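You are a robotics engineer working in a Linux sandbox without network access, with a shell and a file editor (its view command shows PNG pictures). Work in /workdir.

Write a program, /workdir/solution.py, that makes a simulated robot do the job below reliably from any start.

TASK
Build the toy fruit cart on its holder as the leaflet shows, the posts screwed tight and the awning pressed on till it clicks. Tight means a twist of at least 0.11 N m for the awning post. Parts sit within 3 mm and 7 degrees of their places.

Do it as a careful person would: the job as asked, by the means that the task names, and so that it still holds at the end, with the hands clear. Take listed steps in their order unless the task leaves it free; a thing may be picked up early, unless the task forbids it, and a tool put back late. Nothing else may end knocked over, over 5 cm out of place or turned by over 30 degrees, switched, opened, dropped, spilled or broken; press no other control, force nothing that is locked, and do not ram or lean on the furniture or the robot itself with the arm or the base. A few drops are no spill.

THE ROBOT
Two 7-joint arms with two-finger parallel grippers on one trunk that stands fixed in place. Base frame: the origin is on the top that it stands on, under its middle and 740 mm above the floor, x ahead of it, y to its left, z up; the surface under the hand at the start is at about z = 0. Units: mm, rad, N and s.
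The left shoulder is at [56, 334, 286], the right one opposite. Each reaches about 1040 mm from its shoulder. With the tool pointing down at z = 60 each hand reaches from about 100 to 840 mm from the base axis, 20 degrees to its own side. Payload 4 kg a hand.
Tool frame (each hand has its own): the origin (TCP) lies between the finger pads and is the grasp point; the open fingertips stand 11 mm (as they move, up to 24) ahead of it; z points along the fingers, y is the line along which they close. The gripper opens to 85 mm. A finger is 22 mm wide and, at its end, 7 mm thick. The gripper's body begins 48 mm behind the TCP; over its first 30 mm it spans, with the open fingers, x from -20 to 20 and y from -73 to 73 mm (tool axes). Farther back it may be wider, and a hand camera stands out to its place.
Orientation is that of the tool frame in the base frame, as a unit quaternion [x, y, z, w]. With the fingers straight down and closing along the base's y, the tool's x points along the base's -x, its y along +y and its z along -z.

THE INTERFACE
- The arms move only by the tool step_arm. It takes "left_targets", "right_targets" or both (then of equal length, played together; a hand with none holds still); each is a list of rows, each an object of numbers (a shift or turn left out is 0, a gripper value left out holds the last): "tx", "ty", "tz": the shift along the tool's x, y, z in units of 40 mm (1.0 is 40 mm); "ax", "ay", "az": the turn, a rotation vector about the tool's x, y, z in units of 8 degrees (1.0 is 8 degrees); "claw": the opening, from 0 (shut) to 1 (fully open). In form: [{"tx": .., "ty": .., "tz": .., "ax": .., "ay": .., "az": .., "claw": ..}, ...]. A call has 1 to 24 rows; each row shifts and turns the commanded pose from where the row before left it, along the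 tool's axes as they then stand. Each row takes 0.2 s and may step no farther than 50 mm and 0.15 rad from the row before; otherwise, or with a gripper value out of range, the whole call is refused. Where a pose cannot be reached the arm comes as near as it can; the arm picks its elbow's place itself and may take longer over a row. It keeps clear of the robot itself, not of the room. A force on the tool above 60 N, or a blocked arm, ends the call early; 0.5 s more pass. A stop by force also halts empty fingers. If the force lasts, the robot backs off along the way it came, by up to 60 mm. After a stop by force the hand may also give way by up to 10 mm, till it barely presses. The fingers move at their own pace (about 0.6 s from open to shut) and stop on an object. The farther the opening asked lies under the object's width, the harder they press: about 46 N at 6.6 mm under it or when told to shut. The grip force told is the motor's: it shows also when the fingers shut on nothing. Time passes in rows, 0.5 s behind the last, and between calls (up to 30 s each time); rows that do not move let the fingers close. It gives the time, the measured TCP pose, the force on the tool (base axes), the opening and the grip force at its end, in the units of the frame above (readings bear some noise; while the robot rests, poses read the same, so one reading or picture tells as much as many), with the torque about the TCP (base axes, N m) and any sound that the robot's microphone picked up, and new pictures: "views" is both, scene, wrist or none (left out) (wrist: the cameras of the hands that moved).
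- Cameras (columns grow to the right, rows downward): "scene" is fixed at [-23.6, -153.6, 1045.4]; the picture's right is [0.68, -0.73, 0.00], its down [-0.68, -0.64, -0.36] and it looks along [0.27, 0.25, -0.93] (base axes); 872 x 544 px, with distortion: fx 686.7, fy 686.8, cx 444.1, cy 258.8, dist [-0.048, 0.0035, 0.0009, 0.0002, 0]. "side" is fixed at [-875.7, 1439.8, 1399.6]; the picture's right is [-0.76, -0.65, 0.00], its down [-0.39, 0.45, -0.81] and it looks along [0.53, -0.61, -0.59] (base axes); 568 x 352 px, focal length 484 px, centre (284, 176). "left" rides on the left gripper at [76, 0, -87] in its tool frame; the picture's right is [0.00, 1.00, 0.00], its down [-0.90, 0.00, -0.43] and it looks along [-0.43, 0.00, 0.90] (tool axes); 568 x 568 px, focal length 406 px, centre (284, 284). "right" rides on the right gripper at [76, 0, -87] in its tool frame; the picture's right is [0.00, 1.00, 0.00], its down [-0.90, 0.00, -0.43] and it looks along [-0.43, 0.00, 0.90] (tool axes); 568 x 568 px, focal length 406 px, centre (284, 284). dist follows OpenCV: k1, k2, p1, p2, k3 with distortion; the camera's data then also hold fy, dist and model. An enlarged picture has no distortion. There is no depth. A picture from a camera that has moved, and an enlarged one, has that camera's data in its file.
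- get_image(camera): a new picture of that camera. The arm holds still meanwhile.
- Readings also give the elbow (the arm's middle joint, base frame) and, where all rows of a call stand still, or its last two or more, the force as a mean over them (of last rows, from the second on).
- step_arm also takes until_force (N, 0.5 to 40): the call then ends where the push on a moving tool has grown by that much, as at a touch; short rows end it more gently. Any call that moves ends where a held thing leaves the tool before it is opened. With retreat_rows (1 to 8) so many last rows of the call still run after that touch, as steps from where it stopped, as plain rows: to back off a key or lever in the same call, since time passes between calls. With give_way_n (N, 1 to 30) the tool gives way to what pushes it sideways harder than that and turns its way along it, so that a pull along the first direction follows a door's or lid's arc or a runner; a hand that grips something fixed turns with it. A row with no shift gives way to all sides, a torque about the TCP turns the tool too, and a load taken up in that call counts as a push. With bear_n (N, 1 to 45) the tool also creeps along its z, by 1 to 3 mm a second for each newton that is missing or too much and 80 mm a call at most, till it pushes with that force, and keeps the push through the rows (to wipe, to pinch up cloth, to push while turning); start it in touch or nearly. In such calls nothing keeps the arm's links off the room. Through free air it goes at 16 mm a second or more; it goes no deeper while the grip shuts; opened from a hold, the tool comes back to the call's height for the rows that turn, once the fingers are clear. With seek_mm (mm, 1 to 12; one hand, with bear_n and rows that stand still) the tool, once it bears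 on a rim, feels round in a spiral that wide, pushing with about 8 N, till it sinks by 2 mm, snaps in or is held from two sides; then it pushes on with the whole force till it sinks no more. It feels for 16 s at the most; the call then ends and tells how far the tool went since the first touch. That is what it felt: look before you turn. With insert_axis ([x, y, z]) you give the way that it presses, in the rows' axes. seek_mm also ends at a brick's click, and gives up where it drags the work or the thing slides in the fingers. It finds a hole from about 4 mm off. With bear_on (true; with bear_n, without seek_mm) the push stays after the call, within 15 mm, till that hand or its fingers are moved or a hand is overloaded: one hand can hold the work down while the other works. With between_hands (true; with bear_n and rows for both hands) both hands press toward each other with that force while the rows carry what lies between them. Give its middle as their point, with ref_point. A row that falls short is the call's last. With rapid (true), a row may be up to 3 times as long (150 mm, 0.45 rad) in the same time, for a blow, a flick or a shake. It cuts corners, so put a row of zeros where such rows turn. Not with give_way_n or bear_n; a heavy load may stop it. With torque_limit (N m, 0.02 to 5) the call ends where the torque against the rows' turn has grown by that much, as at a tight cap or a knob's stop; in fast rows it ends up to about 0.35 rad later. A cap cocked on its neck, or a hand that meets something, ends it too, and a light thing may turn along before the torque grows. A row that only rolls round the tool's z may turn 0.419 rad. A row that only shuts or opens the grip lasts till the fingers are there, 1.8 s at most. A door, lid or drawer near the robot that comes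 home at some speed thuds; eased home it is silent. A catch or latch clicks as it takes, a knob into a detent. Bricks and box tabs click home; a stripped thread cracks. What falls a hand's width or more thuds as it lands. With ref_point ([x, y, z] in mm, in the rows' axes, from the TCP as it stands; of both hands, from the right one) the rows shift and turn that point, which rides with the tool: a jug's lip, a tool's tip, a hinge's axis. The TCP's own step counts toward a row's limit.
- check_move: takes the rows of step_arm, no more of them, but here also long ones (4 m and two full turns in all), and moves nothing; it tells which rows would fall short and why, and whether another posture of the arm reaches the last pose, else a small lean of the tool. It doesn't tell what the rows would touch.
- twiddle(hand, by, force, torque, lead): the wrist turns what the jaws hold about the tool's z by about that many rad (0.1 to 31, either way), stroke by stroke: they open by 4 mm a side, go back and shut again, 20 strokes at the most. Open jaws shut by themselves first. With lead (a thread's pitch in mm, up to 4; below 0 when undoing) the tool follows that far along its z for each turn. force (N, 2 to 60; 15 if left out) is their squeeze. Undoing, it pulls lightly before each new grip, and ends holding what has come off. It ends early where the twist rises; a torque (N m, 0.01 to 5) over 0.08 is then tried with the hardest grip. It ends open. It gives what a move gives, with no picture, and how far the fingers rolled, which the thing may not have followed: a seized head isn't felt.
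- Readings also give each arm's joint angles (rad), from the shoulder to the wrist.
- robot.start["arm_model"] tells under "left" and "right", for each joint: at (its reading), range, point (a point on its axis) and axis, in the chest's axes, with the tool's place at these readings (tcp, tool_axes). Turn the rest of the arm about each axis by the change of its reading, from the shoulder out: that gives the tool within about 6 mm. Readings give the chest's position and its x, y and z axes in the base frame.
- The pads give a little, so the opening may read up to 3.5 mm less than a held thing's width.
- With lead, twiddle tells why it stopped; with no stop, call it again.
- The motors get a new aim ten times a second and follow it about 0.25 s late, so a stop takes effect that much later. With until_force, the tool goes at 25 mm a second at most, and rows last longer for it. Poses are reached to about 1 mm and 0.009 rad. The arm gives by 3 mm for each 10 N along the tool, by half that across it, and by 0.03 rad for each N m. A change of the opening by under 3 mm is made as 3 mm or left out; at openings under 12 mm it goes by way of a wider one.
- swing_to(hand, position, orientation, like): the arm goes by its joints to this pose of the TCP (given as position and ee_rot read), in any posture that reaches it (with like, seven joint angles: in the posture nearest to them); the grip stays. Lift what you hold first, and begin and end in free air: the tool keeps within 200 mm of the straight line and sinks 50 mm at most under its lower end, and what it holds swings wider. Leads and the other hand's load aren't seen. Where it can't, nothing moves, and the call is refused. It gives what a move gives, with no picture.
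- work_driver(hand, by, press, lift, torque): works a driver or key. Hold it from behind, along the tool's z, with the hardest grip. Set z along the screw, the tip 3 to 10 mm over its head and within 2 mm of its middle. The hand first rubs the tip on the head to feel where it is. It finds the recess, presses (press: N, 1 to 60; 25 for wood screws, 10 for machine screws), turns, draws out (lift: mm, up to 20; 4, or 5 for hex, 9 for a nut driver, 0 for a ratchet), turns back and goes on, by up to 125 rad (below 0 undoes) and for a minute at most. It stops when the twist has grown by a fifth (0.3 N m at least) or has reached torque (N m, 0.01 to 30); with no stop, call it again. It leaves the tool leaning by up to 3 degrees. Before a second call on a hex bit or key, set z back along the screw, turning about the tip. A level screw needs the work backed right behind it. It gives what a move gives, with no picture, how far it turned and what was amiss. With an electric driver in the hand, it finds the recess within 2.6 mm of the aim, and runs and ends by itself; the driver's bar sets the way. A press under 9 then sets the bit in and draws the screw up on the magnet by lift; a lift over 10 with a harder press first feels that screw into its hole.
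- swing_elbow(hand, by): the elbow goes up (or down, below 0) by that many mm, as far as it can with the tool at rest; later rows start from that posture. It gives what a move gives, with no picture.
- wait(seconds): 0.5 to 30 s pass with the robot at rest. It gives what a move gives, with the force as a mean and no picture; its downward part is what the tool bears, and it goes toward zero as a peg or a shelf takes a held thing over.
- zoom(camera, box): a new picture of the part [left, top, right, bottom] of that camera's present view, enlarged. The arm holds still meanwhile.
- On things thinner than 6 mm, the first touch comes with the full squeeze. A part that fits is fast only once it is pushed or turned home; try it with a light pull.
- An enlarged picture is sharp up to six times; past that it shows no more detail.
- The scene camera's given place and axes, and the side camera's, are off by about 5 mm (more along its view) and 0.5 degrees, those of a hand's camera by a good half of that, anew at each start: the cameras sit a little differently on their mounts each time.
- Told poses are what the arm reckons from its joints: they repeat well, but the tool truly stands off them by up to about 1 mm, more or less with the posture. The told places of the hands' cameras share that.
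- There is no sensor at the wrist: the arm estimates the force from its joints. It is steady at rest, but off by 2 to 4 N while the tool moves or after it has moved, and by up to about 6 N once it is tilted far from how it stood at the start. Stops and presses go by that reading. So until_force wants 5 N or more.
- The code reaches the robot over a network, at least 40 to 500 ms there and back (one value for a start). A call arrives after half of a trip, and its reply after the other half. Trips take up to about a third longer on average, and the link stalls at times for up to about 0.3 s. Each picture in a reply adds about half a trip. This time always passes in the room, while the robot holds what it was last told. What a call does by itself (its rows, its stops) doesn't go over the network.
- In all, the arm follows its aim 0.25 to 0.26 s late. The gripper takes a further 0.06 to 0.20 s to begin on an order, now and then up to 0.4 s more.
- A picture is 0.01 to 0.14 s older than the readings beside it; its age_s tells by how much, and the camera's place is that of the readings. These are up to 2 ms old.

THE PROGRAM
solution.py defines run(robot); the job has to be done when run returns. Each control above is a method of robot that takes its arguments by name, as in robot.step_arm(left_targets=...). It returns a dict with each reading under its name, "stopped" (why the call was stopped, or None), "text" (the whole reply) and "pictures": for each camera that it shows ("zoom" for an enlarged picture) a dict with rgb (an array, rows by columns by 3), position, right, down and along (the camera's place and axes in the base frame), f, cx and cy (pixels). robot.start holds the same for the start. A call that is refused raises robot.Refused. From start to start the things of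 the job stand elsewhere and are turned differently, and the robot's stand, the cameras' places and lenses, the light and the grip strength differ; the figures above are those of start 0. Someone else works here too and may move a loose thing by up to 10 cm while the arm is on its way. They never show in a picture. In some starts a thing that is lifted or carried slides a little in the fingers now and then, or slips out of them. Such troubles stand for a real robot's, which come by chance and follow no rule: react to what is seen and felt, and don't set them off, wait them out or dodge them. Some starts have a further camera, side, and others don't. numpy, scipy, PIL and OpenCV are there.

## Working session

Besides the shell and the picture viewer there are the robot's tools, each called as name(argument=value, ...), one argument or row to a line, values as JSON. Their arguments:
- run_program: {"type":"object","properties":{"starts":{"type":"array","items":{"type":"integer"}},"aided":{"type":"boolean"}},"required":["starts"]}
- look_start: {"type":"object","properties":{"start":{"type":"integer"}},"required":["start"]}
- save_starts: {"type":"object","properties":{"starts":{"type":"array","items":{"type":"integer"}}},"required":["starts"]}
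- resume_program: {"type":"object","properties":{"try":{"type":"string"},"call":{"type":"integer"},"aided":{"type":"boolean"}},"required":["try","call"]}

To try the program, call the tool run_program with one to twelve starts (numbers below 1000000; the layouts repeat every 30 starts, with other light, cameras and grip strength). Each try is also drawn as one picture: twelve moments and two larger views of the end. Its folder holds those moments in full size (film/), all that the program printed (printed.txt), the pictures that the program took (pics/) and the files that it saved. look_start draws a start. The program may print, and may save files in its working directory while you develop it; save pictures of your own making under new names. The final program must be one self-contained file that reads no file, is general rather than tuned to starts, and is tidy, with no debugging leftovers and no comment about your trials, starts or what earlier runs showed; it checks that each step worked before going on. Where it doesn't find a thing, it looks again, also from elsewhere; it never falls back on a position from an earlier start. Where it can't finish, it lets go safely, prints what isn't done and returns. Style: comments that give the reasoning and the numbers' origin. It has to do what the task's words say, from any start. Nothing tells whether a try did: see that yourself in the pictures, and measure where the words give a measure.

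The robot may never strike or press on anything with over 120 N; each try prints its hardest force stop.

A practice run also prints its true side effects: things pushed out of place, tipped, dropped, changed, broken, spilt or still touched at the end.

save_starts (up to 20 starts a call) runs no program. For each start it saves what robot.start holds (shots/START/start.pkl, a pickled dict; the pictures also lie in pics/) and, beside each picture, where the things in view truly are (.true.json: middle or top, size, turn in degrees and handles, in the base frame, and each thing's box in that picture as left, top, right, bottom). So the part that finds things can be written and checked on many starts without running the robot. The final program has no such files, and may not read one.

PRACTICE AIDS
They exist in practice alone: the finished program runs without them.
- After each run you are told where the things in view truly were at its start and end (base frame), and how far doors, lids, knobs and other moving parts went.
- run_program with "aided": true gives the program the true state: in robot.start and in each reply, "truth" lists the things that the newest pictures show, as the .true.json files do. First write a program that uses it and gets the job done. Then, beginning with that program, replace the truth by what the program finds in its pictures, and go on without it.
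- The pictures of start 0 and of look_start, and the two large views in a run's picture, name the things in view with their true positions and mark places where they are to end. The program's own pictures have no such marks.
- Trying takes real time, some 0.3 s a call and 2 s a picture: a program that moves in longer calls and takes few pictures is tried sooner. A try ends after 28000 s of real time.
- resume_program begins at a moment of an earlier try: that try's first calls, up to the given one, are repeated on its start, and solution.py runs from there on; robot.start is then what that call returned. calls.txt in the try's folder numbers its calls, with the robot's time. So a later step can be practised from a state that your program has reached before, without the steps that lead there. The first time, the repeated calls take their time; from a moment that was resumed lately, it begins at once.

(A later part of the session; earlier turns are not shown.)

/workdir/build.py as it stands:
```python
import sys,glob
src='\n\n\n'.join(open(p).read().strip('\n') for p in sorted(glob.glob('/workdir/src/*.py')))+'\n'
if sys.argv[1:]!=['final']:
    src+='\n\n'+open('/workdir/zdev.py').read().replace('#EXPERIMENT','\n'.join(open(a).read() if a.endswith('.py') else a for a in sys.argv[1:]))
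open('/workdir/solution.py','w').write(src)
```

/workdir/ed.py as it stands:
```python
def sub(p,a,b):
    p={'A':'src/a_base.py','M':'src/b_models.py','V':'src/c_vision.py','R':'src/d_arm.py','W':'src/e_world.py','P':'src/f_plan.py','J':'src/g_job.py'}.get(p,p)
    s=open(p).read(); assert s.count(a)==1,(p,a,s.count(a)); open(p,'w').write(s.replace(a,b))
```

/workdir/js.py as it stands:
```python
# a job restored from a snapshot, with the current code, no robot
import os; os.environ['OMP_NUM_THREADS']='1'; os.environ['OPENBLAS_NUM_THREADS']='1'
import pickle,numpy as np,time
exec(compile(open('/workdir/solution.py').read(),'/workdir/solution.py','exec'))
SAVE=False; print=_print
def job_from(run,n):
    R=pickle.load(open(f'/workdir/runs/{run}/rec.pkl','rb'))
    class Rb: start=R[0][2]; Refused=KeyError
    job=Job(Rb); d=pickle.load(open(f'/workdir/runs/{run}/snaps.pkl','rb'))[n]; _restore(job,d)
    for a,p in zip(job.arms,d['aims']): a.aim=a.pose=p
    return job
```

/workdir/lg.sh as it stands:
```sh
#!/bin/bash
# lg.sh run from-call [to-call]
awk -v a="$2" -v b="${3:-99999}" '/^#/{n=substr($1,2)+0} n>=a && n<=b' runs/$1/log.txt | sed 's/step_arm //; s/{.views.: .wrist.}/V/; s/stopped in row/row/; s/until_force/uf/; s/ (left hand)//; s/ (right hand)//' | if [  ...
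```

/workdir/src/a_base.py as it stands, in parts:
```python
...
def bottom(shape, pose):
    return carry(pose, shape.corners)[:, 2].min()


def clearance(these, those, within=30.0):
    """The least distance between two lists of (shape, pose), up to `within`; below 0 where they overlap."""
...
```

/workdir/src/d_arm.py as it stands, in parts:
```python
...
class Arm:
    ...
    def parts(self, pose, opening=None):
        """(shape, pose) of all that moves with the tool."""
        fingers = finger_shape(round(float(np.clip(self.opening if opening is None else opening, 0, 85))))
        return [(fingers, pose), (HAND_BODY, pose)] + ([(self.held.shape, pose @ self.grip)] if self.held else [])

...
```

resume_program(
  try="041_start247",
  call=362,
)

```text
start 247: the program ran to its end; ended at 1570 s after 75 calls; force stops 1, the hardest at 64 N; side effects: none; picture: runs/044_start247/film.png
truly, at the start (base frame, mm): cart chassis middle [292.0, 271.0, 21.0], turned -89.0 degrees; wheel set middle [422.0, 505.0, 25.0], turned 4.0 degrees; wheel set middle [412.0, 282.0, 26.0], turned -81.0 degrees; pull handle middle [167.0, 255.0, 8.0], turned 109.0 degrees; cart deck middle [430.0, -15.0, 5.0], turned -95.0 degrees; purple fruit punnet middle [215.0, -308.0, 15.0], turned 56.0 degrees; orange fruit punnet middle [203.0, 22.0, 15.0], turned -158.0 degrees; green fruit punnet middle [171.0, -146.0, 15.0], turned 8.0 degrees; fruit sign middle [444.0, 172.0, 25.0], turned -77.0 degrees; awning post middle [361.0, -169.0, 55.0], turned -110.0 degrees; awning post middle [294.0, -330.0, 55.0], turned -56.0 degrees; striped awning middle [586.0, -272.0, 18.0], turned 47.0 degrees; taped carton middle [650.0, 520.0, 55.0], turned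 -88.0 degrees; wheel rest middle [407.0, 317.0, 15.0], turned -81.0 degrees; leaflet middle [614.0, 155.0, 133.0], turned -89.0 degrees; sign rest middle [444.0, 172.0, 7.0], turned -77.0 degrees
truly, at the end (base frame, mm): cart chassis middle [345.0, 30.0, 37.0], turned -90.0 degrees; wheel set middle [346.0, -20.0, 30.0], turned 91.0 degrees; wheel set middle [344.0, 80.0, 30.0], turned 91.0 degrees; pull handle middle [343.0, 143.0, 28.0], turned -88.0 degrees; cart deck middle [345.0, 30.0, 42.0], turned 90.0 degrees; purple fruit punnet middle [345.0, 73.0, 57.0], turned 90.0 degrees; orange fruit punnet middle [345.0, 29.0, 57.0], turned -90.0 degrees; green fruit punnet middle [345.0, -15.0, 57.0], turned 90.0 degrees; fruit sign middle [345.0, 30.0, 170.0], turned 90.0 degrees; awning post middle [345.0, -50.0, 97.0], turned 57.0 degrees; awning post middle [345.0, 110.0, 97.0], turned -143.0 degrees; striped awning middle [345.0, 30.0, 145.0], turned -90.0 degrees
```

resume_program(
  try="041_start250",
  call=418,
)

```text
start 250: the program ran to its end; ended at 1523 s after 46 calls; force stops 0; side effects: none; picture: runs/045_start250/film.png
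truly, at the start (base frame, mm): cart chassis middle [243.0, 457.0, 21.0], turned 138.0 degrees; wheel set middle [398.0, 560.0, 25.0], turned 51.0 degrees; wheel set middle [262.0, 242.0, 25.0], turned 134.0 degrees; pull handle middle [208.0, -30.0, 8.0], turned 77.0 degrees; cart deck middle [396.0, 43.0, 5.0], turned -79.0 degrees; purple fruit punnet middle [174.0, 107.0, 15.0], turned -22.0 degrees; orange fruit punnet middle [201.0, -245.0, 15.0], turned -81.0 degrees; green fruit punnet middle [495.0, -84.0, 15.0], turned 17.0 degrees; fruit sign middle [406.0, 247.0, 25.0], turned -57.0 degrees; awning post middle [284.0, -193.0, 55.0], turned -76.0 degrees; awning post middle [469.0, -216.0, 55.0], turned -120.0 degrees; striped awning middle [518.0, -354.0, 18.0], turned -122.0 degrees; leaflet middle [565.0, 208.0, 133.0], turned -91.0 degrees; sign rest middle [406.0, 247.0, 7.0], turned -57.0 degrees; wheel rest middle [375.0, 380.0, 15.0], turned -90.0 degrees
truly, at the end (base frame, mm): cart chassis middle [295.0, 81.0, 37.0], turned -90.0 degrees; wheel set middle [295.0, 131.0, 30.0], turned -90.0 degrees; wheel set middle [296.0, 31.0, 30.0], turned 90.0 degrees; pull handle middle [296.0, 194.0, 28.0], turned -92.0 degrees; cart deck middle [295.0, 80.0, 42.0], turned -90.0 degrees; purple fruit punnet middle [295.0, 125.0, 57.0], turned 90.0 degrees; orange fruit punnet middle [295.0, 81.0, 57.0], turned -90.0 degrees; green fruit punnet middle [294.0, 36.0, 57.0], turned 90.0 degrees; fruit sign middle [295.0, 81.0, 170.0], turned -90.0 degrees; awning post middle [295.0, 1.0, 97.0], turned -11.0 degrees; awning post middle [295.0, 161.0, 97.0], turned 156.0 degrees; striped awning middle [295.0, 81.0, 145.0], turned 90.0 degrees
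```

```bash
cd /workdir && W=190 ./lg.sh 044_start247 0 45 | grep -v "swung\|anyhow\|flat " | head -90
```

```text
SNAP (np.float64(1.117289259221863), ('041_start247', 362))
== fit 11
== move_aside sign[383.1 201.5 3.6 y147.8 t87.5] sign
== take sign[383.1 201.5 3.6 y147.8 t87.5] right lean0 pitch-178 flip0 ((-10, 0, 20.5), 7, 0, 41.1) o55.1
#1 right n12 V t=1334 [402.5 213.3 53.2 y-32.0 t2.4] w54.7 F[-0.4 -0.4  0.5]   cpu47
   sight sign [382.9 201.6 4.2 y148.0 t89.0] d[-0.33  0.23  1.14  2.74  1.49  0.18] share 0.98 score 100.70 fit0
#2 right n1  t=1335 [403.0 213.6 41.7 y-32.0 t3.0] w54.7 F[-0.8 -0.5  2.1]  
#3 right n5 {'uf': 10} t=1337 [402.6 213.3 23.3 y-32.0 t3.0] w54.7 F[0.4 0.5 2. ]  
#4 right n1  t=1339 [402.8 213.2 23.3 y-32.0 t3.1] w41.9 F[-0.1  0.4  0.2]  
#5 right n5  t=1340 [402.7 213.3 41.7 y-32.0 t3.1] w41.9 F[-0.2  0.7  0.6]  
== set_down 
#6 right n22 V t=1346 [292.5 262.8 41.6 y-134.5 t1.8] w41.9 F[0.6 0.3 2. ]  
   see_load sign [284.4 283.9 21.9 y44.7 t89.3] d[-1.24 -0.36 -0.15 -0.54  0.09  0.74] share 0.98 score 74.81 fit1
#7 right n12 {'uf': 6} t=1350 [293.4 264.2 24.0 y-134.0 t2.1] w41.9 F[-1.  -0.1  1.3] row 12: TOUCH 
#8 right n3 {'uf': 9} t=1351 [294.1 263.7 24.1 y-134.0 t2.2] w41.9 F[-0.8  0.7  6. ]  
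#9 right n1  t=1352 [294.1 263.6 24.0 y-134.0 t2.2] w51.5 F[-0.4  1.3  1.1]  
#10 right n2  t=1354 [294.3 262.3 27.9 y-134.0 t1.5] w51.5 F[-0.4  0.5  0.5]  
#11 right n3 V t=1355 [293.9 263.2 57.3 y-134.0 t1.5] w51.5 F[0.2 0.5 1.1]  
   sight sign [285.3 284.6 4.0 y45.2 t88.5] d[-0.49 -0.46 -0.11  1.4  -3.59 -0.07] share 0.98 score 91.99 fit3
== fit 11
== move_aside sign[285.3 284.6 4.0 y45.2 t88.5] sign
== take sign[285.3 284.6 4.0 y45.2 t88.5] right lean45 pitch88 flip180 ((0, 0, 25), 7, 90, 57.6) o71.6
#12 right n22 V t=1364 [306.0 262.3 48.2 y-40.8 t45.3] w71.5 F[-2.6 -0.3  1. ]   cpu4
   sight sign [285.9 283.6 3.0 y44.8 t89.9] d[ 0.53 -0.99 -1.61  0.07  2.28 -0.31] share 1.00 score 84.02 fit4
#13 right n1  t=1366 [307.1 261.5 32.2 y-42.1 t46.8] w71.5 F[-1.6 -1.6  1.8]  
#14 right n3 {'uf': 10} t=1367 [307.5 261.0 22.9 y-43.0 t47.0] w71.5 F[-0.5 -0.1  1.1]  
#15 right n1  t=1369 [307.4 261.0 23.1 y-42.8 t47.0] w57.9 F[-0.4 -0.1  1. ]  
#16 right n5  t=1370 [307.8 260.8 40.7 y-43.0 t47.0] w57.9 F[-1.1 -1.   0.8]  
== set_down 
#17 swing_elbow right n0 {'by': 93.55708534991732} t=1374 [307.5 260.8 41.0 y-42.8 t46.9] w57.9 F[-1.3 -0.4  1.8]  
#18 right n20 V t=1379 [245.9 220.2 28.9 y-21.5 t3.8] w6.7 F[-1.1 -0.1  5.7] row 11: the force on the tool passed its limit at 64 N (the readings are from after the stop) stops so far: 1, th
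!! TROUBLE the fingers slid to a narrower part of the sign
PRINT Trouble: the fingers slid to a narrower part of the sign
== set_down 
#19 right n24  t=1385 [252.6 206.8 114.6 y-154.8 t37.2] w0.0 F[-1.9  0.5  1. ]  stops so far: 1, the hardest at 64 N
#20 right n9 V t=1388 [259.5 208.9 49.5 y-179.3 t43.3] w0.0 F[-0.4  0.7 -0.1]  stops so far: 1, the hardest at 64 N
!! TROUBLE the sign slipped out of the fingers
PRINT Trouble: the sign slipped out of the fingers
== find_again sign[239.2 209.0 18.4 y-89.4 t0.3]
== find_near sign[239.2 209.0 18.4 y-89.4 t0.3] 
#21 right n18 V t=1393 [273.8 169.1 229.3 y126.7 t0.3] w84.8 F[-0.3  0.8 -0.1]  stops so far: 1, the hardest at 64 N
#22 right n21 V t=1398 [255.9 259.0 229.5 y-108.3 t0.2] w84.8 F[0.1 0.1 0.3]  stops so far: 1, the hardest at 64 N
#23 right n24  t=1405 [187.9 197.7 380.0 y16.1 t0.2] w84.8 F[1.  0.3 0.5]  stops so far: 1, the hardest at 64 N
#24 right n7 V t=1407 [187.9 197.8 230.4 y16.0 t0.2] w84.8 F[0.4 0.7 1.3]  stops so far: 1, the hardest at 64 N
== inspect
== fit 11
== move_aside sign[238.1 255.1 2.5 y68.3 t89.7] sign
== take sign[238.1 255.1 2.5 y68.3 t89.7] right lean45 pitch90 flip180 ((0, 0, 25), 7, 90, 57.6) o71.6
#25 right n17 V t=1418 [266.6 243.8 43.6 y-22.7 t45.3] w72.0 F[-2.3  0.1  0.9]  stops so far: 1, the hardest at 64 N cpu6
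   sight sign [239.2 254.4 3.4 y68.1 t88.3] d[ 1.11 -0.76  0.38  1.73  0.8  -0.26] share 0.98 score 81.76 fit17
#26 right n1  t=1419 [267.5 243.3 32.2 y-21.5 t46.2] w72.0 F[-2.  -0.6  2.3]  stops so far: 1, the hardest at 64 N
#27 right n3 {'uf': 10} t=1420 [267.8 243.5 21.7 y-21.5 t46.1] w72.0 F[-0.8  0.2  1.1]  stops so far: 1, the hardest at 64 N
#28 right n1  t=1422 [268.0 243.1 21.7 y-22.1 t46.5] w57.9 F[-1.5  0.3  1.1]  stops so far: 1, the hardest at 64 N
#29 right n5  t=1424 [267.6 242.8 40.0 y-22.0 t46.4] w57.9 F[-1.   0.1  0.7]  stops so far: 1, the hardest at 64 N
== set_down 
#30 right n24  t=1430 [259.9 213.7 123.3 y-151.1 t45.3] w57.9 F[-1.7 -0.2  0.3]  stops so far: 1, the hardest at 64 N
#31 right n9 V t=1432 [259.1 210.5 49.3 y-179.8 t45.2] w57.9 F[-0.9 -0.3  0.2]  stops so far: 1, the hardest at 64 N
   see_load sign [240.1 210.4 18.5 y-89.3 t0.5] d[ 0.42  0.07  0.24  0.07  0.   -0.53] share 0.76 score 30.31 fit18
#32 right n11 {'uf': 6} t=1436 [259.4 210.2 30.9 y179.6 t45.2] w57.9 F[-2.   0.4  1.6] row 11: TOUCH stops so far: 1, the hardest at 64 N
#33 right n1  t=1437 [259.4 210.2 30.7 y179.6 t45.2] w68.5 F[-1.9  0.8  0.9]  stops so far: 1, the hardest at 64 N
#34 right n2  t=1438 [259.4 210.4 38.4 y179.6 t45.2] w68.5 F[-0.8  0.1 -0.6]  stops so far: 1, the hardest at 64 N
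#35 right n5 V t=1440 [259.3 210.2 91.9 y179.5 t45.2] w68.5 F[-2.5 -0.2  0.7]  stops so far: 1, the hardest at 64 N
   sight sign [236.8 210.5 -0.6 y-89.1 t0.4] d[-3.42  0.61 -0.6   0.15  0.34  0.24] share 0.28 score 26.91 fit20
== find_again sign[240.4 209.8 0.1 y-89.3 t0.1]
== find_near sign[240.4 209.8 0.1 y-89.3 t0.1] 
#36 right n17 V t=1445 [274.8 170.6 229.9 y126.8 t0.3] w85.1 F[0.  0.6 0.8]  stops so far: 1, the hardest at 64 N
#37 right n19 V t=1449 [257.5 257.8 230.0 y-108.6 t0.1] w85.1 F[0.1 0.4 0.4]  stops so far: 1, the hardest at 64 N
#38 right n24  t=1456 [188.8 199.7 379.9 y16.2 t0.4] w85.1 F[0.2 1.3 0.7]  stops so far: 1, the hardest at 64 N
#39 right n7 V t=1458 [188.5 199.4 229.8 y16.2 t0.0] w85.1 F[0.  0.6 1.4]  stops so far: 1, the hardest at 64 N
== fit 11
== move_aside sign[242.9 210.9 1.8 y-88.9 t87.9] sign
== take sign[242.9 210.9 1.8 y-88.9 t87.9] right lean49 pitch88 flip180 ((0, 0, 25), 7, 90, 57.6) o71.6
#40 right n24  t=1475 [320.3 -189.7 379.5 y-46.9 t0.1] w72.3 F[-0.2 -0.1  1. ]  stops so far: 1, the hardest at 64 N cpu11
#41 right n24  t=1481 [320.3 -189.8 379.3 y133.3 t0.2] w72.3 F[-0.4  0.4  1.4]  stops so far: 1, the hardest at 64 N
#42 right n24  t=1486 [210.7 191.0 347.2 y-178.6 t48.9] w72.3 F[-0.4  1.3  0.4]  stops so far: 1, the hardest at 64 N
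#43 right n13 V t=1490 [211.4 211.2 44.0 y-178.3 t48.9] w72.3 F[1.  0.6 0.1]  stops so far: 1, the hardest at 64 N
   sight sign [241.9 209.9 2.8 y-89.2 t89.0] d[-1.04 -0.9   0.57  0.8  -1.08 -0.25] share 0.99 score 83.55 fit33
#44 right n1  t=1491 [209.6 209.4 30.3 y-179.3 t50.2] w72.3 F[ 1.5  1.9 -0.5]  stops so far: 1, the hardest at 64 N
#45 right n3 {'uf': 10} t=1492 [209.4 209.2 21.2 y-179.3 t50.2] w72.3 F[1.5 1.4 1. ]  stops so far: 1, the hardest at 64 N
```

```bash
cd /workdir && for r in 042_start240 043_start241 045_start250; do echo "--- $r"; awk '/^#/{n=$1} /^== (take|find_again)|TROUBLE/{print n,$0}' runs/$r/log.txt | cut -c1-135 | head -8; done
```

```text
--- 042_start240
 == take sign[491.5 323.1 4.8 y-150.6 t85.8] left lean0 pitch173 flip0 ((-10, 0, 20.5), 7, 0, 41.1) o55.1
#14 == take sign[316.0 343.7 4.7 y45.2 t88.7] left lean-40 pitch89 flip0 ((0, 0, 25), 7, 90, 57.6) o71.6
#25 == take sign[450.2 180.3 0.7 y-1.0 t0.3] left lean16 pitch0 flip0 ((0, 0, 25), 7, 90, 57.6) o71.6
--- 043_start241
 == take post[157.9 51.8 13.5 y134.0 t87.4] right lean49 pitch93 flip180 ((0, 0, 84), 12, 0, 16) o30
#11 == take post[180.3 89.4 0.4 y45.1 t0.1] right lean0 pitch0 flip0 ((0, 0, 84), 12, 0, 16) o30
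#39 == take purple[373.5 -196.5 -0.0 y164.3 t0.0] right lean0 pitch0 flip0 ((0, 0, 12.5), 0, 0, 44) o58
#53 == take orange[97.7 -179.8 0.0 y95.3 t0.0] right lean-24 pitch0 flip180 ((0, 0, 12.5), 0, 0, 44) o58
#70 == take green[216.9 -251.7 0.0 y22.0 t0.0] left lean0 pitch0 flip0 ((0, 0, 12.5), 0, 0, 44) o58
#92 == take awning[511.6 -313.5 0.0 y166.1 t0.0] right lean0 pitch0 flip0 ((0, 0, 27.6), 4.6, 0, 19.8) o33.8
#115 == take sign[412.4 107.1 4.0 y73.2 t0.0] right lean0 pitch0 flip0 ((0, 0, 25), 7, 90, 57.6) o71.6
--- 045_start250
 == take sign[391.3 -10.2 4.2 y-0.3 t87.9] left lean45 pitch92 flip180 ((0, 0, 25), 7, 90, 57.6) o71.6
#11 !! TROUBLE the sign slipped out of the fingers
#11 == find_again sign[389.4 -88.1 19.3 y137.1 t2.4]
#14 == take sign[409.4 -72.7 4.4 y152.3 t87.8] left lean45 pitch-92 flip0 ((0, 0, 25), 7, 90, 57.6) o71.6
#25 == take sign[391.1 -88.9 0.7 y-44.4 t0.6] left lean0 pitch0 flip0 ((0, 0, 25), 7, 90, 57.6) o71.6
```

```bash
cd /workdir && W=190 ./lg.sh 045_start250 4 11 | grep -v "swung\|anyhow\|flat " | head -20; python3 - <<'E'
from ed import sub
sub('P','''        def room(pose):
            return clearance(arm.parts(pose, opening), obstacles, 20)

        def lowest(pose):
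            return min(bottom(*part) for part in arm.parts(pose, opening))
''','''        def lowest(pose):
            return min(bottom(*part) for part in arm.parts(pose, opening))

        def room(pose):
            # The table counts too: the tool dips on its way from one lean to another.
            return clearance(arm.parts(pose, opening), obstacles, min(20, lowest(pose)))
''')
sub('P','''            need, floor = min(5, room(pose) - 2), min(10, lowest(pose) - 1)
''','''            need = min(5, room(pose) - 2)
''')
sub('P','''all(room(step) > need and lowest(step) > floor for step in steps)''','''all(room(step) > need for step in steps)''')
E
python3 build.py 'PATIENCE=30;ROUNDS=150;DROP=(5,7,11)'; timeout 500 python3 q16.py | cut -c1-220
```

```text
#4 left n24  t=1410 [391.4 -41.5 380.3 y-90.4 t0.5] w72.3 F[-0.8 -1.  -1.1]  hardest press of base, trunk or arm so far: 70 N | stops so far: 2
#5 left n19 V t=1415 [391.2 -42.5 45.9 y-90.7 t44.8] w72.3 F[-1.4 -1.1  0.3]  hardest press of base, trunk or arm so far: 70 N | stops so far: 2
   sight sign [390.2 -9.9 4.9 y-0.0 t87.5] d[-0.94  0.3   0.62  0.42  0.57  0.26] share 0.99 score 83.76 fit0
#6 left n1  t=1416 [390.6 -41.2 33.4 y-91.2 t45.3] w72.3 F[ 0.  -3.6  1.1]  hardest press of base, trunk or arm so far: 70 N | stops so far: 2
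#7 left n3 {'uf': 10} t=1417 [390.4 -41.4 22.7 y-91.2 t45.3] w72.3 F[ 0.3 -2.2  2.8]  hardest press of base, trunk or arm so far: 70 N | stops so far: 2
#8 left n1  t=1419 [390.2 -41.6 22.7 y-90.7 t45.5] w58.0 F[-0.6 -2.5  2.2]  hardest press of base, trunk or arm so far: 70 N | stops so far: 2
#9 left n5  t=1420 [389.9 -41.1 40.6 y-90.6 t45.5] w58.0 F[-1.1 -1.4  0.5]  hardest press of base, trunk or arm so far: 70 N | stops so far: 2
== set_down 
#10 left n24  t=1426 [381.2 -84.9 46.2 y108.8 t45.1] w58.0 F[ 0.4 -1.1  0.4]  hardest press of base, trunk or arm so far: 70 N | stops so far: 2
#11 left n9 V t=1428 [375.5 -101.1 50.2 y49.9 t46.8] w0.0 F[-0.1 -1.   1.2] row 7: the held thing left the tool hardest press of base, trunk or arm so far: 70 N | stops so far: 2
!! TROUBLE the sign slipped out of the fingers
PRINT Trouble: the sign slipped out of the fingers
== find_again sign[389.4 -88.1 19.3 y137.1 t2.4]
== find_near sign[389.4 -88.1 19.3 y137.1 t2.4] 
041_start241 ok l0 1 ['r g0 l49 f180 route 35', '[180.0 90.0 0.0 y44.6 t0.0] route 29'] 6
041_start250 ok l0 1 ['l g0 l45 f180 route 42', '[390.0 -90.0 0.0 y134.6 t0.0] route 34'] 6
041_start240 ok l16 2 ['l g4 l-8 f0 route 20', '[315.5 344.6 2.5 y-135.3 t90.0] route 34', 'l g0 l-40 f180 route 21', '[450.0 180.0 0.0 y179.7 t0.0] route 28'] 113
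041_start247 ok l0 2 ['r g3 l0 f180 route 29', '[285.4 284.4 2.5 y45.4 t90.0] route 42', 'r g0 l45 f180 route 26', '[270.0 180.0 0.0 y90.4 t0.0] route 23'] 84
```

```bash
cd /workdir && ls && ls runs | tail -30 && grep -n "hardest press\|stops so far\|passed its limit" runs/04[01]_*/log.txt | cut -c1-260 | head -30
```

```text
a1.py
ba.py
build.py
bv.py
c1.py
c2.py
cases
cs.py
cs2.py
d1.py
d2.py
dev.py
e1.py
e2.py
e3.py
e4.py
e5.py
e6.py
e7.py
ed.py
ex.py
ex2.py
explib.py
fitgeo.py
geo.py
grid.py
js.py
lg.sh
m1.py
mkcases.py
mksnap.py
montage.py
o1.py
p1.py
pics
pk.py
q1.py
q10.py
q11.py
q12.py
q13.py
q14.py
q15.py
q16.py
q2.py
q3.py
q4.py
q5.py
q6.py
q7.py
q8.py
q9.py
r1.py
recs.py
rect.py
refit.py
rp.py
runs
s1.py
s2.py
s3.py
s4.py
sf.py
sg.py
sg2.py
sg3.py
shots
sl.py
sl2.py
sl3.py
solution.py
src
st.sh
start0
t1.py
t10.py
t2.py
t3.py
t4.py
t5.py
t6.py
t7.py
t8.py
t9.py
tc.py
truth.py
tt.py
v
x1.py
x2.py
x_press.py
x_scan.py
x_self.py
x_survey.py
zdev.py
038_start213
038_start220
038_start223
038_start228
038_start230
038_start237
038_start45
038_start53
038_start54
039_start223
040_start210
040_start212
040_start214
040_start215
040_start216
040_start218
040_start219
040_start221
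040_start223
040_start237
041_start240
041_start241
041_start243
041_start247
041_start250
041_start253
042_start240
043_start241
044_start247
045_start250
runs/041_start250/log.txt:390:#231 step_arm left n16 {'until_force': 6} t=780 [433.3 -210.1 132.2 y-140.6 t54.8] w16.1 F[-0.5  2.  -3.8] M[-0.33  0.14  0.17] stopped in row 7 (left hand): the arm was blocked (forearm on something outside) the left forearm lean
runs/041_start250/log.txt:391:#232 step_arm left n24 {'until_force': 9} t=783 [436.5 -218.3 149.6 y-145.2 t58.4] w16.1 F[ 0.7  1.1 -0.6] M[0.01 0.04 0.05] stopped in row 10 (left hand): the arm was blocked (forearm on something outside) the left forearm leant 
runs/041_start250/log.txt:392:#233 step_arm left n1  t=784 [436.5 -218.6 149.7 y-145.4 t58.4] w26.5 F[ 0.3  1.  -0.7] M[-0.17 -0.07 -0.02]  the left forearm leant on something, up to 5 N | hardest press of base, trunk or arm so far: 70 N | stops so far: 2
runs/041_start250/log.txt:393:#234 step_arm left n2  t=785 [435.7 -218.0 157.3 y-144.9 t58.5] w26.5 F[ 0.1  2.3 -1. ] M[-0.24  0.11 -0.03]  the left forearm leant on something, up to 10 N | hardest press of base, trunk or arm so far: 70 N | stops so far: 2
runs/041_start250/log.txt:394:#235 step_arm left n6 {'views': 'wrist'} t=787 [436.6 -217.7 220.2 y-145.0 t58.5] w26.5 F[-0.8  0.3 -0.9] M[ 0.   -0.04 -0.22]  hardest press of base, trunk or arm so far: 70 N | stops so far: 2
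runs/041_start250/log.txt:398:#236 step_arm left n24  t=792 [364.1 -212.2 201.1 y64.8 t17.1] w85.3 F[-1.5  0.8 -0.7] M[-0.17 -0.2   0.02]  hardest press of base, trunk or arm so far: 70 N | stops so far: 2
runs/041_start250/log.txt:399:#237 step_arm left n11 {'views': 'wrist'} t=795 [363.8 -210.0 230.2 y-0.3 t0.2] w85.3 F[ 0.  -0.2 -0.8] M[0.05 0.06 0.06]  hardest press of base, trunk or arm so far: 70 N | stops so far: 2
runs/041_start250/log.txt:400:#238 step_arm left n19 {'views': 'wrist'} t=800 [400.4 -188.6 230.0 y123.2 t0.3] w85.3 F[-1.4 -1.6 -0.3] M[ 0.05 -0.16 -0.01]  hardest press of base, trunk or arm so far: 70 N | stops so far: 2
runs/041_start250/log.txt:401:#239 step_arm left n19 {'views': 'wrist'} t=804 [436.1 -163.7 229.5 y-112.8 t0.3] w85.3 F[-0.9 -0.4  0. ] M[-0.1 -0.2  0.1]  hardest press of base, trunk or arm so far: 70 N | stops so far: 2
runs/041_start250/log.txt:415:#240 step_arm left n22  t=819 [319.4 190.1 381.1 y135.0 t0.1] w85.3 F[-1.8 -1.4  0.2] M[ 0.08 -0.34 -0.05]  hardest press of base, trunk or arm so far: 70 N | stops so far: 2 cpu10
runs/041_start250/log.txt:416:#241 swing_to left n0  t=822 [489.5 239.1 791.0 y168.1 t59.6] w85.3 F[ 2.2 -1.5 -0.6] M[0.22 0.04 0.31]  hardest press of base, trunk or arm so far: 70 N | stops so far: 2
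runs/041_start250/log.txt:417:#242 swing_to right n0  t=826 [319.4 -189.2 380.0 y-89.8 t0.3] w20.3 F[ 3.6 -0.8 -1. ] M[0.18 0.53 0.26]  hardest press of base, trunk or arm so far: 70 N | stops so far: 2
runs/041_start250/log.txt:418:#243 step_arm right n24 {'views': 'wrist'} t=832 [541.0 -217.2 71.2 y-173.2 t0.1] w24.4 F[0.5 0.3 0.1] M[0.04 0.01 0.17]  hardest press of base, trunk or arm so far: 70 N | stops so far: 2
runs/041_start250/log.txt:420:#244 step_arm right n1  t=832 [543.6 -215.6 58.4 y-173.2 t0.1] w24.4 F[-0.2  0.2 -1. ] M[-0.11 -0.05  0.16]  hardest press of base, trunk or arm so far: 70 N | stops so far: 2
runs/041_start250/log.txt:421:#245 step_arm right n9 {'until_force': 10} t=835 [543.6 -215.9 24.2 y-173.2 t0.2] w24.4 F[ 2.3 -0.6 -0.3] M[0.07 0.33 0.29]  hardest press of base, trunk or arm so far: 70 N | stops so far: 2
runs/041_start250/log.txt:422:#246 step_arm right n1  t=836 [543.7 -216.1 24.5 y-173.2 t0.1] w15.6 F[ 2.6 -1.   0.3] M[0.08 0.34 0.26]  hardest press of base, trunk or arm so far: 70 N | stops so far: 2
runs/041_start250/log.txt:423:#247 step_arm right n5  t=838 [543.4 -216.4 42.3 y-173.2 t0.1] w15.6 F[ 1.9 -0.9  0.6] M[0.15 0.28 0.07]  hardest press of base, trunk or arm so far: 70 N | stops so far: 2
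runs/041_start250/log.txt:425:#248 step_arm right n24  t=843 [485.3 -210.7 61.0 y-14.3 t1.6] w15.6 F[ 1.8 -0.8 -1. ] M[0.13 0.22 0.17]  hardest press of base, trunk or arm so far: 70 N | stops so far: 2
runs/041_start250/log.txt:426:#249 step_arm right n6 {'views': 'wrist'} t=845 [480.0 -210.3 46.0 y-0.1 t1.8] w15.6 F[2.6 0.7 1.3] M[-0.12  0.36  0.19]  hardest press of base, trunk or arm so far: 70 N | stops so far: 2
runs/041_start250/log.txt:429:#250 step_arm right n12 {'until_force': 6} t=848 [478.6 -208.3 26.3 y0.3 t1.5] w15.6 F[ 1.5 -0.6  2.4] M[0.03 0.12 0.23] stopped in row 12 (right hand): TOUCH hardest press of base, trunk or arm so far: 70 N | stops so far: 2
runs/041_start250/log.txt:430:#251 step_arm right n1  t=850 [477.9 -208.9 26.2 y0.3 t1.5] w25.2 F[ 1.5 -1.1  1.5] M[0.24 0.14 0.14]  hardest press of base, trunk or arm so far: 70 N | stops so far: 2
runs/041_start250/log.txt:431:#252 step_arm right n2  t=851 [478.8 -208.8 34.2 y0.5 t1.4] w25.2 F[ 0.1 -1.  -0.4] M[0.14 0.01 0.07]  hardest press of base, trunk or arm so far: 70 N | stops so far: 2
runs/041_start250/log.txt:432:#253 step_arm right n4 {'views': 'wrist'} t=852 [478.5 -208.6 72.1 y0.5 t1.4] w25.2 F[ 0.9  0.9 -2.2] M[-0.05  0.05  0.08]  hardest press of base, trunk or arm so far: 70 N | stops so far: 2
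runs/041_start250/log.txt:437:#254 step_arm right n24  t=861 [361.4 -189.5 379.5 y-99.7 t0.3] w25.2 F[3.5 0.2 0.5] M[0.09 0.58 0.23]  hardest press of base, trunk or arm so far: 70 N | stops so far: 2 cpu3
runs/041_start250/log.txt:438:#255 step_arm right n6  t=862 [321.2 -190.5 380.5 y-135.2 t0.2] w25.2 F[ 2.2  1.2 -0.5] M[-0.18  0.27  0.08]  hardest press of base, trunk or arm so far: 70 N | stops so far: 2
runs/041_start250/log.txt:439:#256 swing_to right n0  t=866 [488.4 -239.1 791.0 y-168.5 t60.0] w25.2 F[ 4.2 -0.6 -0.9] M[-0.03  0.19  0.29]  hardest press of base, trunk or arm so far: 70 N | stops so far: 2
runs/041_start250/log.txt:440:#257 swing_to left n0  t=869 [319.9 190.2 379.8 y90.0 t0.3] w85.3 F[-1.9 -0.3 -0.3] M[ 0.13 -0.14  0.  ]  hardest press of base, trunk or arm so far: 70 N | stops so far: 2
runs/041_start250/log.txt:441:#258 step_arm left n24  t=875 [471.0 -210.2 136.0 y179.9 t45.4] w29.6 F[ 2.5 -0.7 -0.9] M[0.14 0.16 0.21]  hardest press of base, trunk or arm so far: 70 N | stops so far: 2
runs/041_start250/log.txt:442:#259 step_arm left n4 {'views': 'wrist'} t=876 [471.7 -210.2 66.8 y179.9 t45.4] w29.6 F[ 1.  -1.7 -0.6] M[0.18 0.17 0.16]  hardest press of base, trunk or arm so far: 70 N | stops so far: 2
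runs/041_start250/log.txt:444:#260 step_arm left n1  t=878 [470.9 -210.5 52.3 y-179.4 t45.4] w29.6 F[ 1.9 -0.8  1.4] M[0.3  0.23 0.21]  hardest press of base, trunk or arm so far: 70 N | stops so far: 2
```

```bash
cd /workdir && wc -l src/*.py zdev.py && cat build.py && cat st.sh lg.sh
```

```text
   212 src/a_base.py
   140 src/b_models.py
   526 src/c_vision.py
   167 src/d_arm.py
   136 src/e_world.py
   245 src/f_plan.py
   593 src/g_job.py
   120 zdev.py
  2139 total
import sys,glob
src='\n\n\n'.join(open(p).read().strip('\n') for p in sorted(glob.glob('/workdir/src/*.py')))+'\n'
if sys.argv[1:]!=['final']:
    src+='\n\n'+open('/workdir/zdev.py').read().replace('#EXPERIMENT','\n'.join(open(a).read() if a.endswith('.py') else a for a in sys.argv[1:]))
open('/workdir/solution.py','w').write(src)
#!/bin/bash
# short status of runs: st.sh 026
for d in runs/$1_*; do echo "--- $d calls $(grep -c '^#' $d/log.txt) $(grep -o '== move_aside [a-z]*' $d/log.txt | cut -c15- | tr '\n' ' ')"
awk '/^#/{n=$1} /^== insert/{k=$3;c=0;f=1;next} /^#/&&f&&/until_force/{c++} /^==|sits_right/{if(f&&c>2)print "   pecks",k,c;f=0} /TROUBLE|PRINT (Sto|The)|Traceback|Error|^== find_again|heard/{if(/heard/){h=$0;sub(/.*heard/,"heard",h);b=$0;sub(/.*bear_n.: /,"",b);print "  ",n,h,(/bear_n/?b+0:"")}else print "  ",n,substr($0,1,110)}' $d/log.txt | head -${2:-14}; done
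#!/bin/bash
# lg.sh run from-call [to-call]
awk -v a="$2" -v b="${3:-99999}" '/^#/{n=substr($1,2)+0} n>=a && n<=b' runs/$1/log.txt | sed 's/step_arm //; s/{.views.: .wrist.}/V/; s/stopped in row/row/; s/until_force/uf/; s/ (left hand)//; s/ (right hand)//' | if [ -z "$M" ]; then sed 's/ M\[[^]]*\]//'; else cat; fi | cut -c1-${W:-170}
```

```bash
cd /workdir && W=420 ./lg.sh 041_start250 222 236 | head -50; grep -l "forearm\|leant" runs/0[34]*/log.txt
```

```text
#222 swing_to right n0  t=756 [488.4 -238.9 791.1 y-168.0 t60.0] w20.3 F[3.8 1.  1. ]  
#223 swing_to left n0  t=760 [319.6 189.9 380.4 y90.2 t0.2] w85.3 F[-2.2  0.2  0.4]  
#224 left n24  t=765 [398.3 -218.5 238.0 y-157.0 t45.3] w30.4 F[ 0.1 -1.5  1.6]  
#225 left n7 V t=767 [399.3 -224.1 63.2 y-157.0 t45.1] w30.4 F[-0.4 -1.5  0. ]  
   sight post [485.4 -188.5 12.6 y-157.6 t87.9] d[-0.68 -0.37  0.89 -0.07  0.04  0.1 ] share 0.99 score 103.39 fit100
#226 left n1  t=768 [400.6 -226.0 52.5 y-156.3 t45.1] w30.4 F[ 1.5 -0.4  0.9]  
#227 left n7 {'uf': 10} t=770 [400.4 -225.6 24.2 y-156.5 t45.2] w30.4 F[ 1.1 -2.   1.7]  
#228 left n1  t=771 [400.4 -225.6 24.8 y-156.2 t44.8] w16.1 F[ 1.3 -2.   2.6]  
#229 left n5  t=773 [400.5 -225.5 41.9 y-156.2 t44.8] w16.1 F[-0.2 -2.2 -1.7]  
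== set_down 
#230 left n24 V t=778 [430.8 -199.1 112.1 y-134.6 t47.0] w16.1 F[-1.4  1.4 -1.4]  
   see_load post [419.5 -207.7 19.3 y45.6 t1.8] d[ 0.63  0.32  0.04  0.63  0.42 -1.44] share 0.39 score 27.75 fit101
   swung post [440.4 -189.2 26.4 y45.1 t22.9] d[-9.15  0.14  1.91 -0.05 22.5  -0.06] share 0.92 score 71.64 fit102
#231 left n16 {'uf': 6} t=780 [433.3 -210.1 132.2 y-140.6 t54.8] w16.1 F[-0.5  2.  -3.8] row 7: the arm was blocked (forearm on something outside) the left forearm leant on something, up to 69 N | hardest press of base, trunk or arm so far: 68 N | stops so far: 1
#232 left n24 {'uf': 9} t=783 [436.5 -218.3 149.6 y-145.2 t58.4] w16.1 F[ 0.7  1.1 -0.6] row 10: the arm was blocked (forearm on something outside) the left forearm leant on something, up to 71 N | hardest press of base, trunk or arm so far: 70 N | stops so far: 2
#233 left n1  t=784 [436.5 -218.6 149.7 y-145.4 t58.4] w26.5 F[ 0.3  1.  -0.7]  the left forearm leant on something, up to 5 N | hardest press of base, trunk or arm so far: 70 N | stops so far: 2
#234 left n2  t=785 [435.7 -218.0 157.3 y-144.9 t58.5] w26.5 F[ 0.1  2.3 -1. ]  the left forearm leant on something, up to 10 N | hardest press of base, trunk or arm so far: 70 N | stops so far: 2
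#235 left n6 V t=787 [436.6 -217.7 220.2 y-145.0 t58.5] w26.5 F[-0.8  0.3 -0.9]  hardest press of base, trunk or arm so far: 70 N | stops so far: 2
   sight post [439.3 -226.9 64.1 y45.1 t12.8] d[-0.65 -0.42  0.81  0.33  0.3   0.17] share 0.00 score 1.59 fit103
== find_again post[440.3 -226.8 63.3 y45.1 t13.0]
== find_near post[440.3 -226.8 63.3 y45.1 t13.0] 
#236 left n24  t=792 [364.1 -212.2 201.1 y64.8 t17.1] w85.3 F[-1.5  0.8 -0.7]  hardest press of base, trunk or arm so far: 70 N | stops so far: 2
runs/041_start250/log.txt
```

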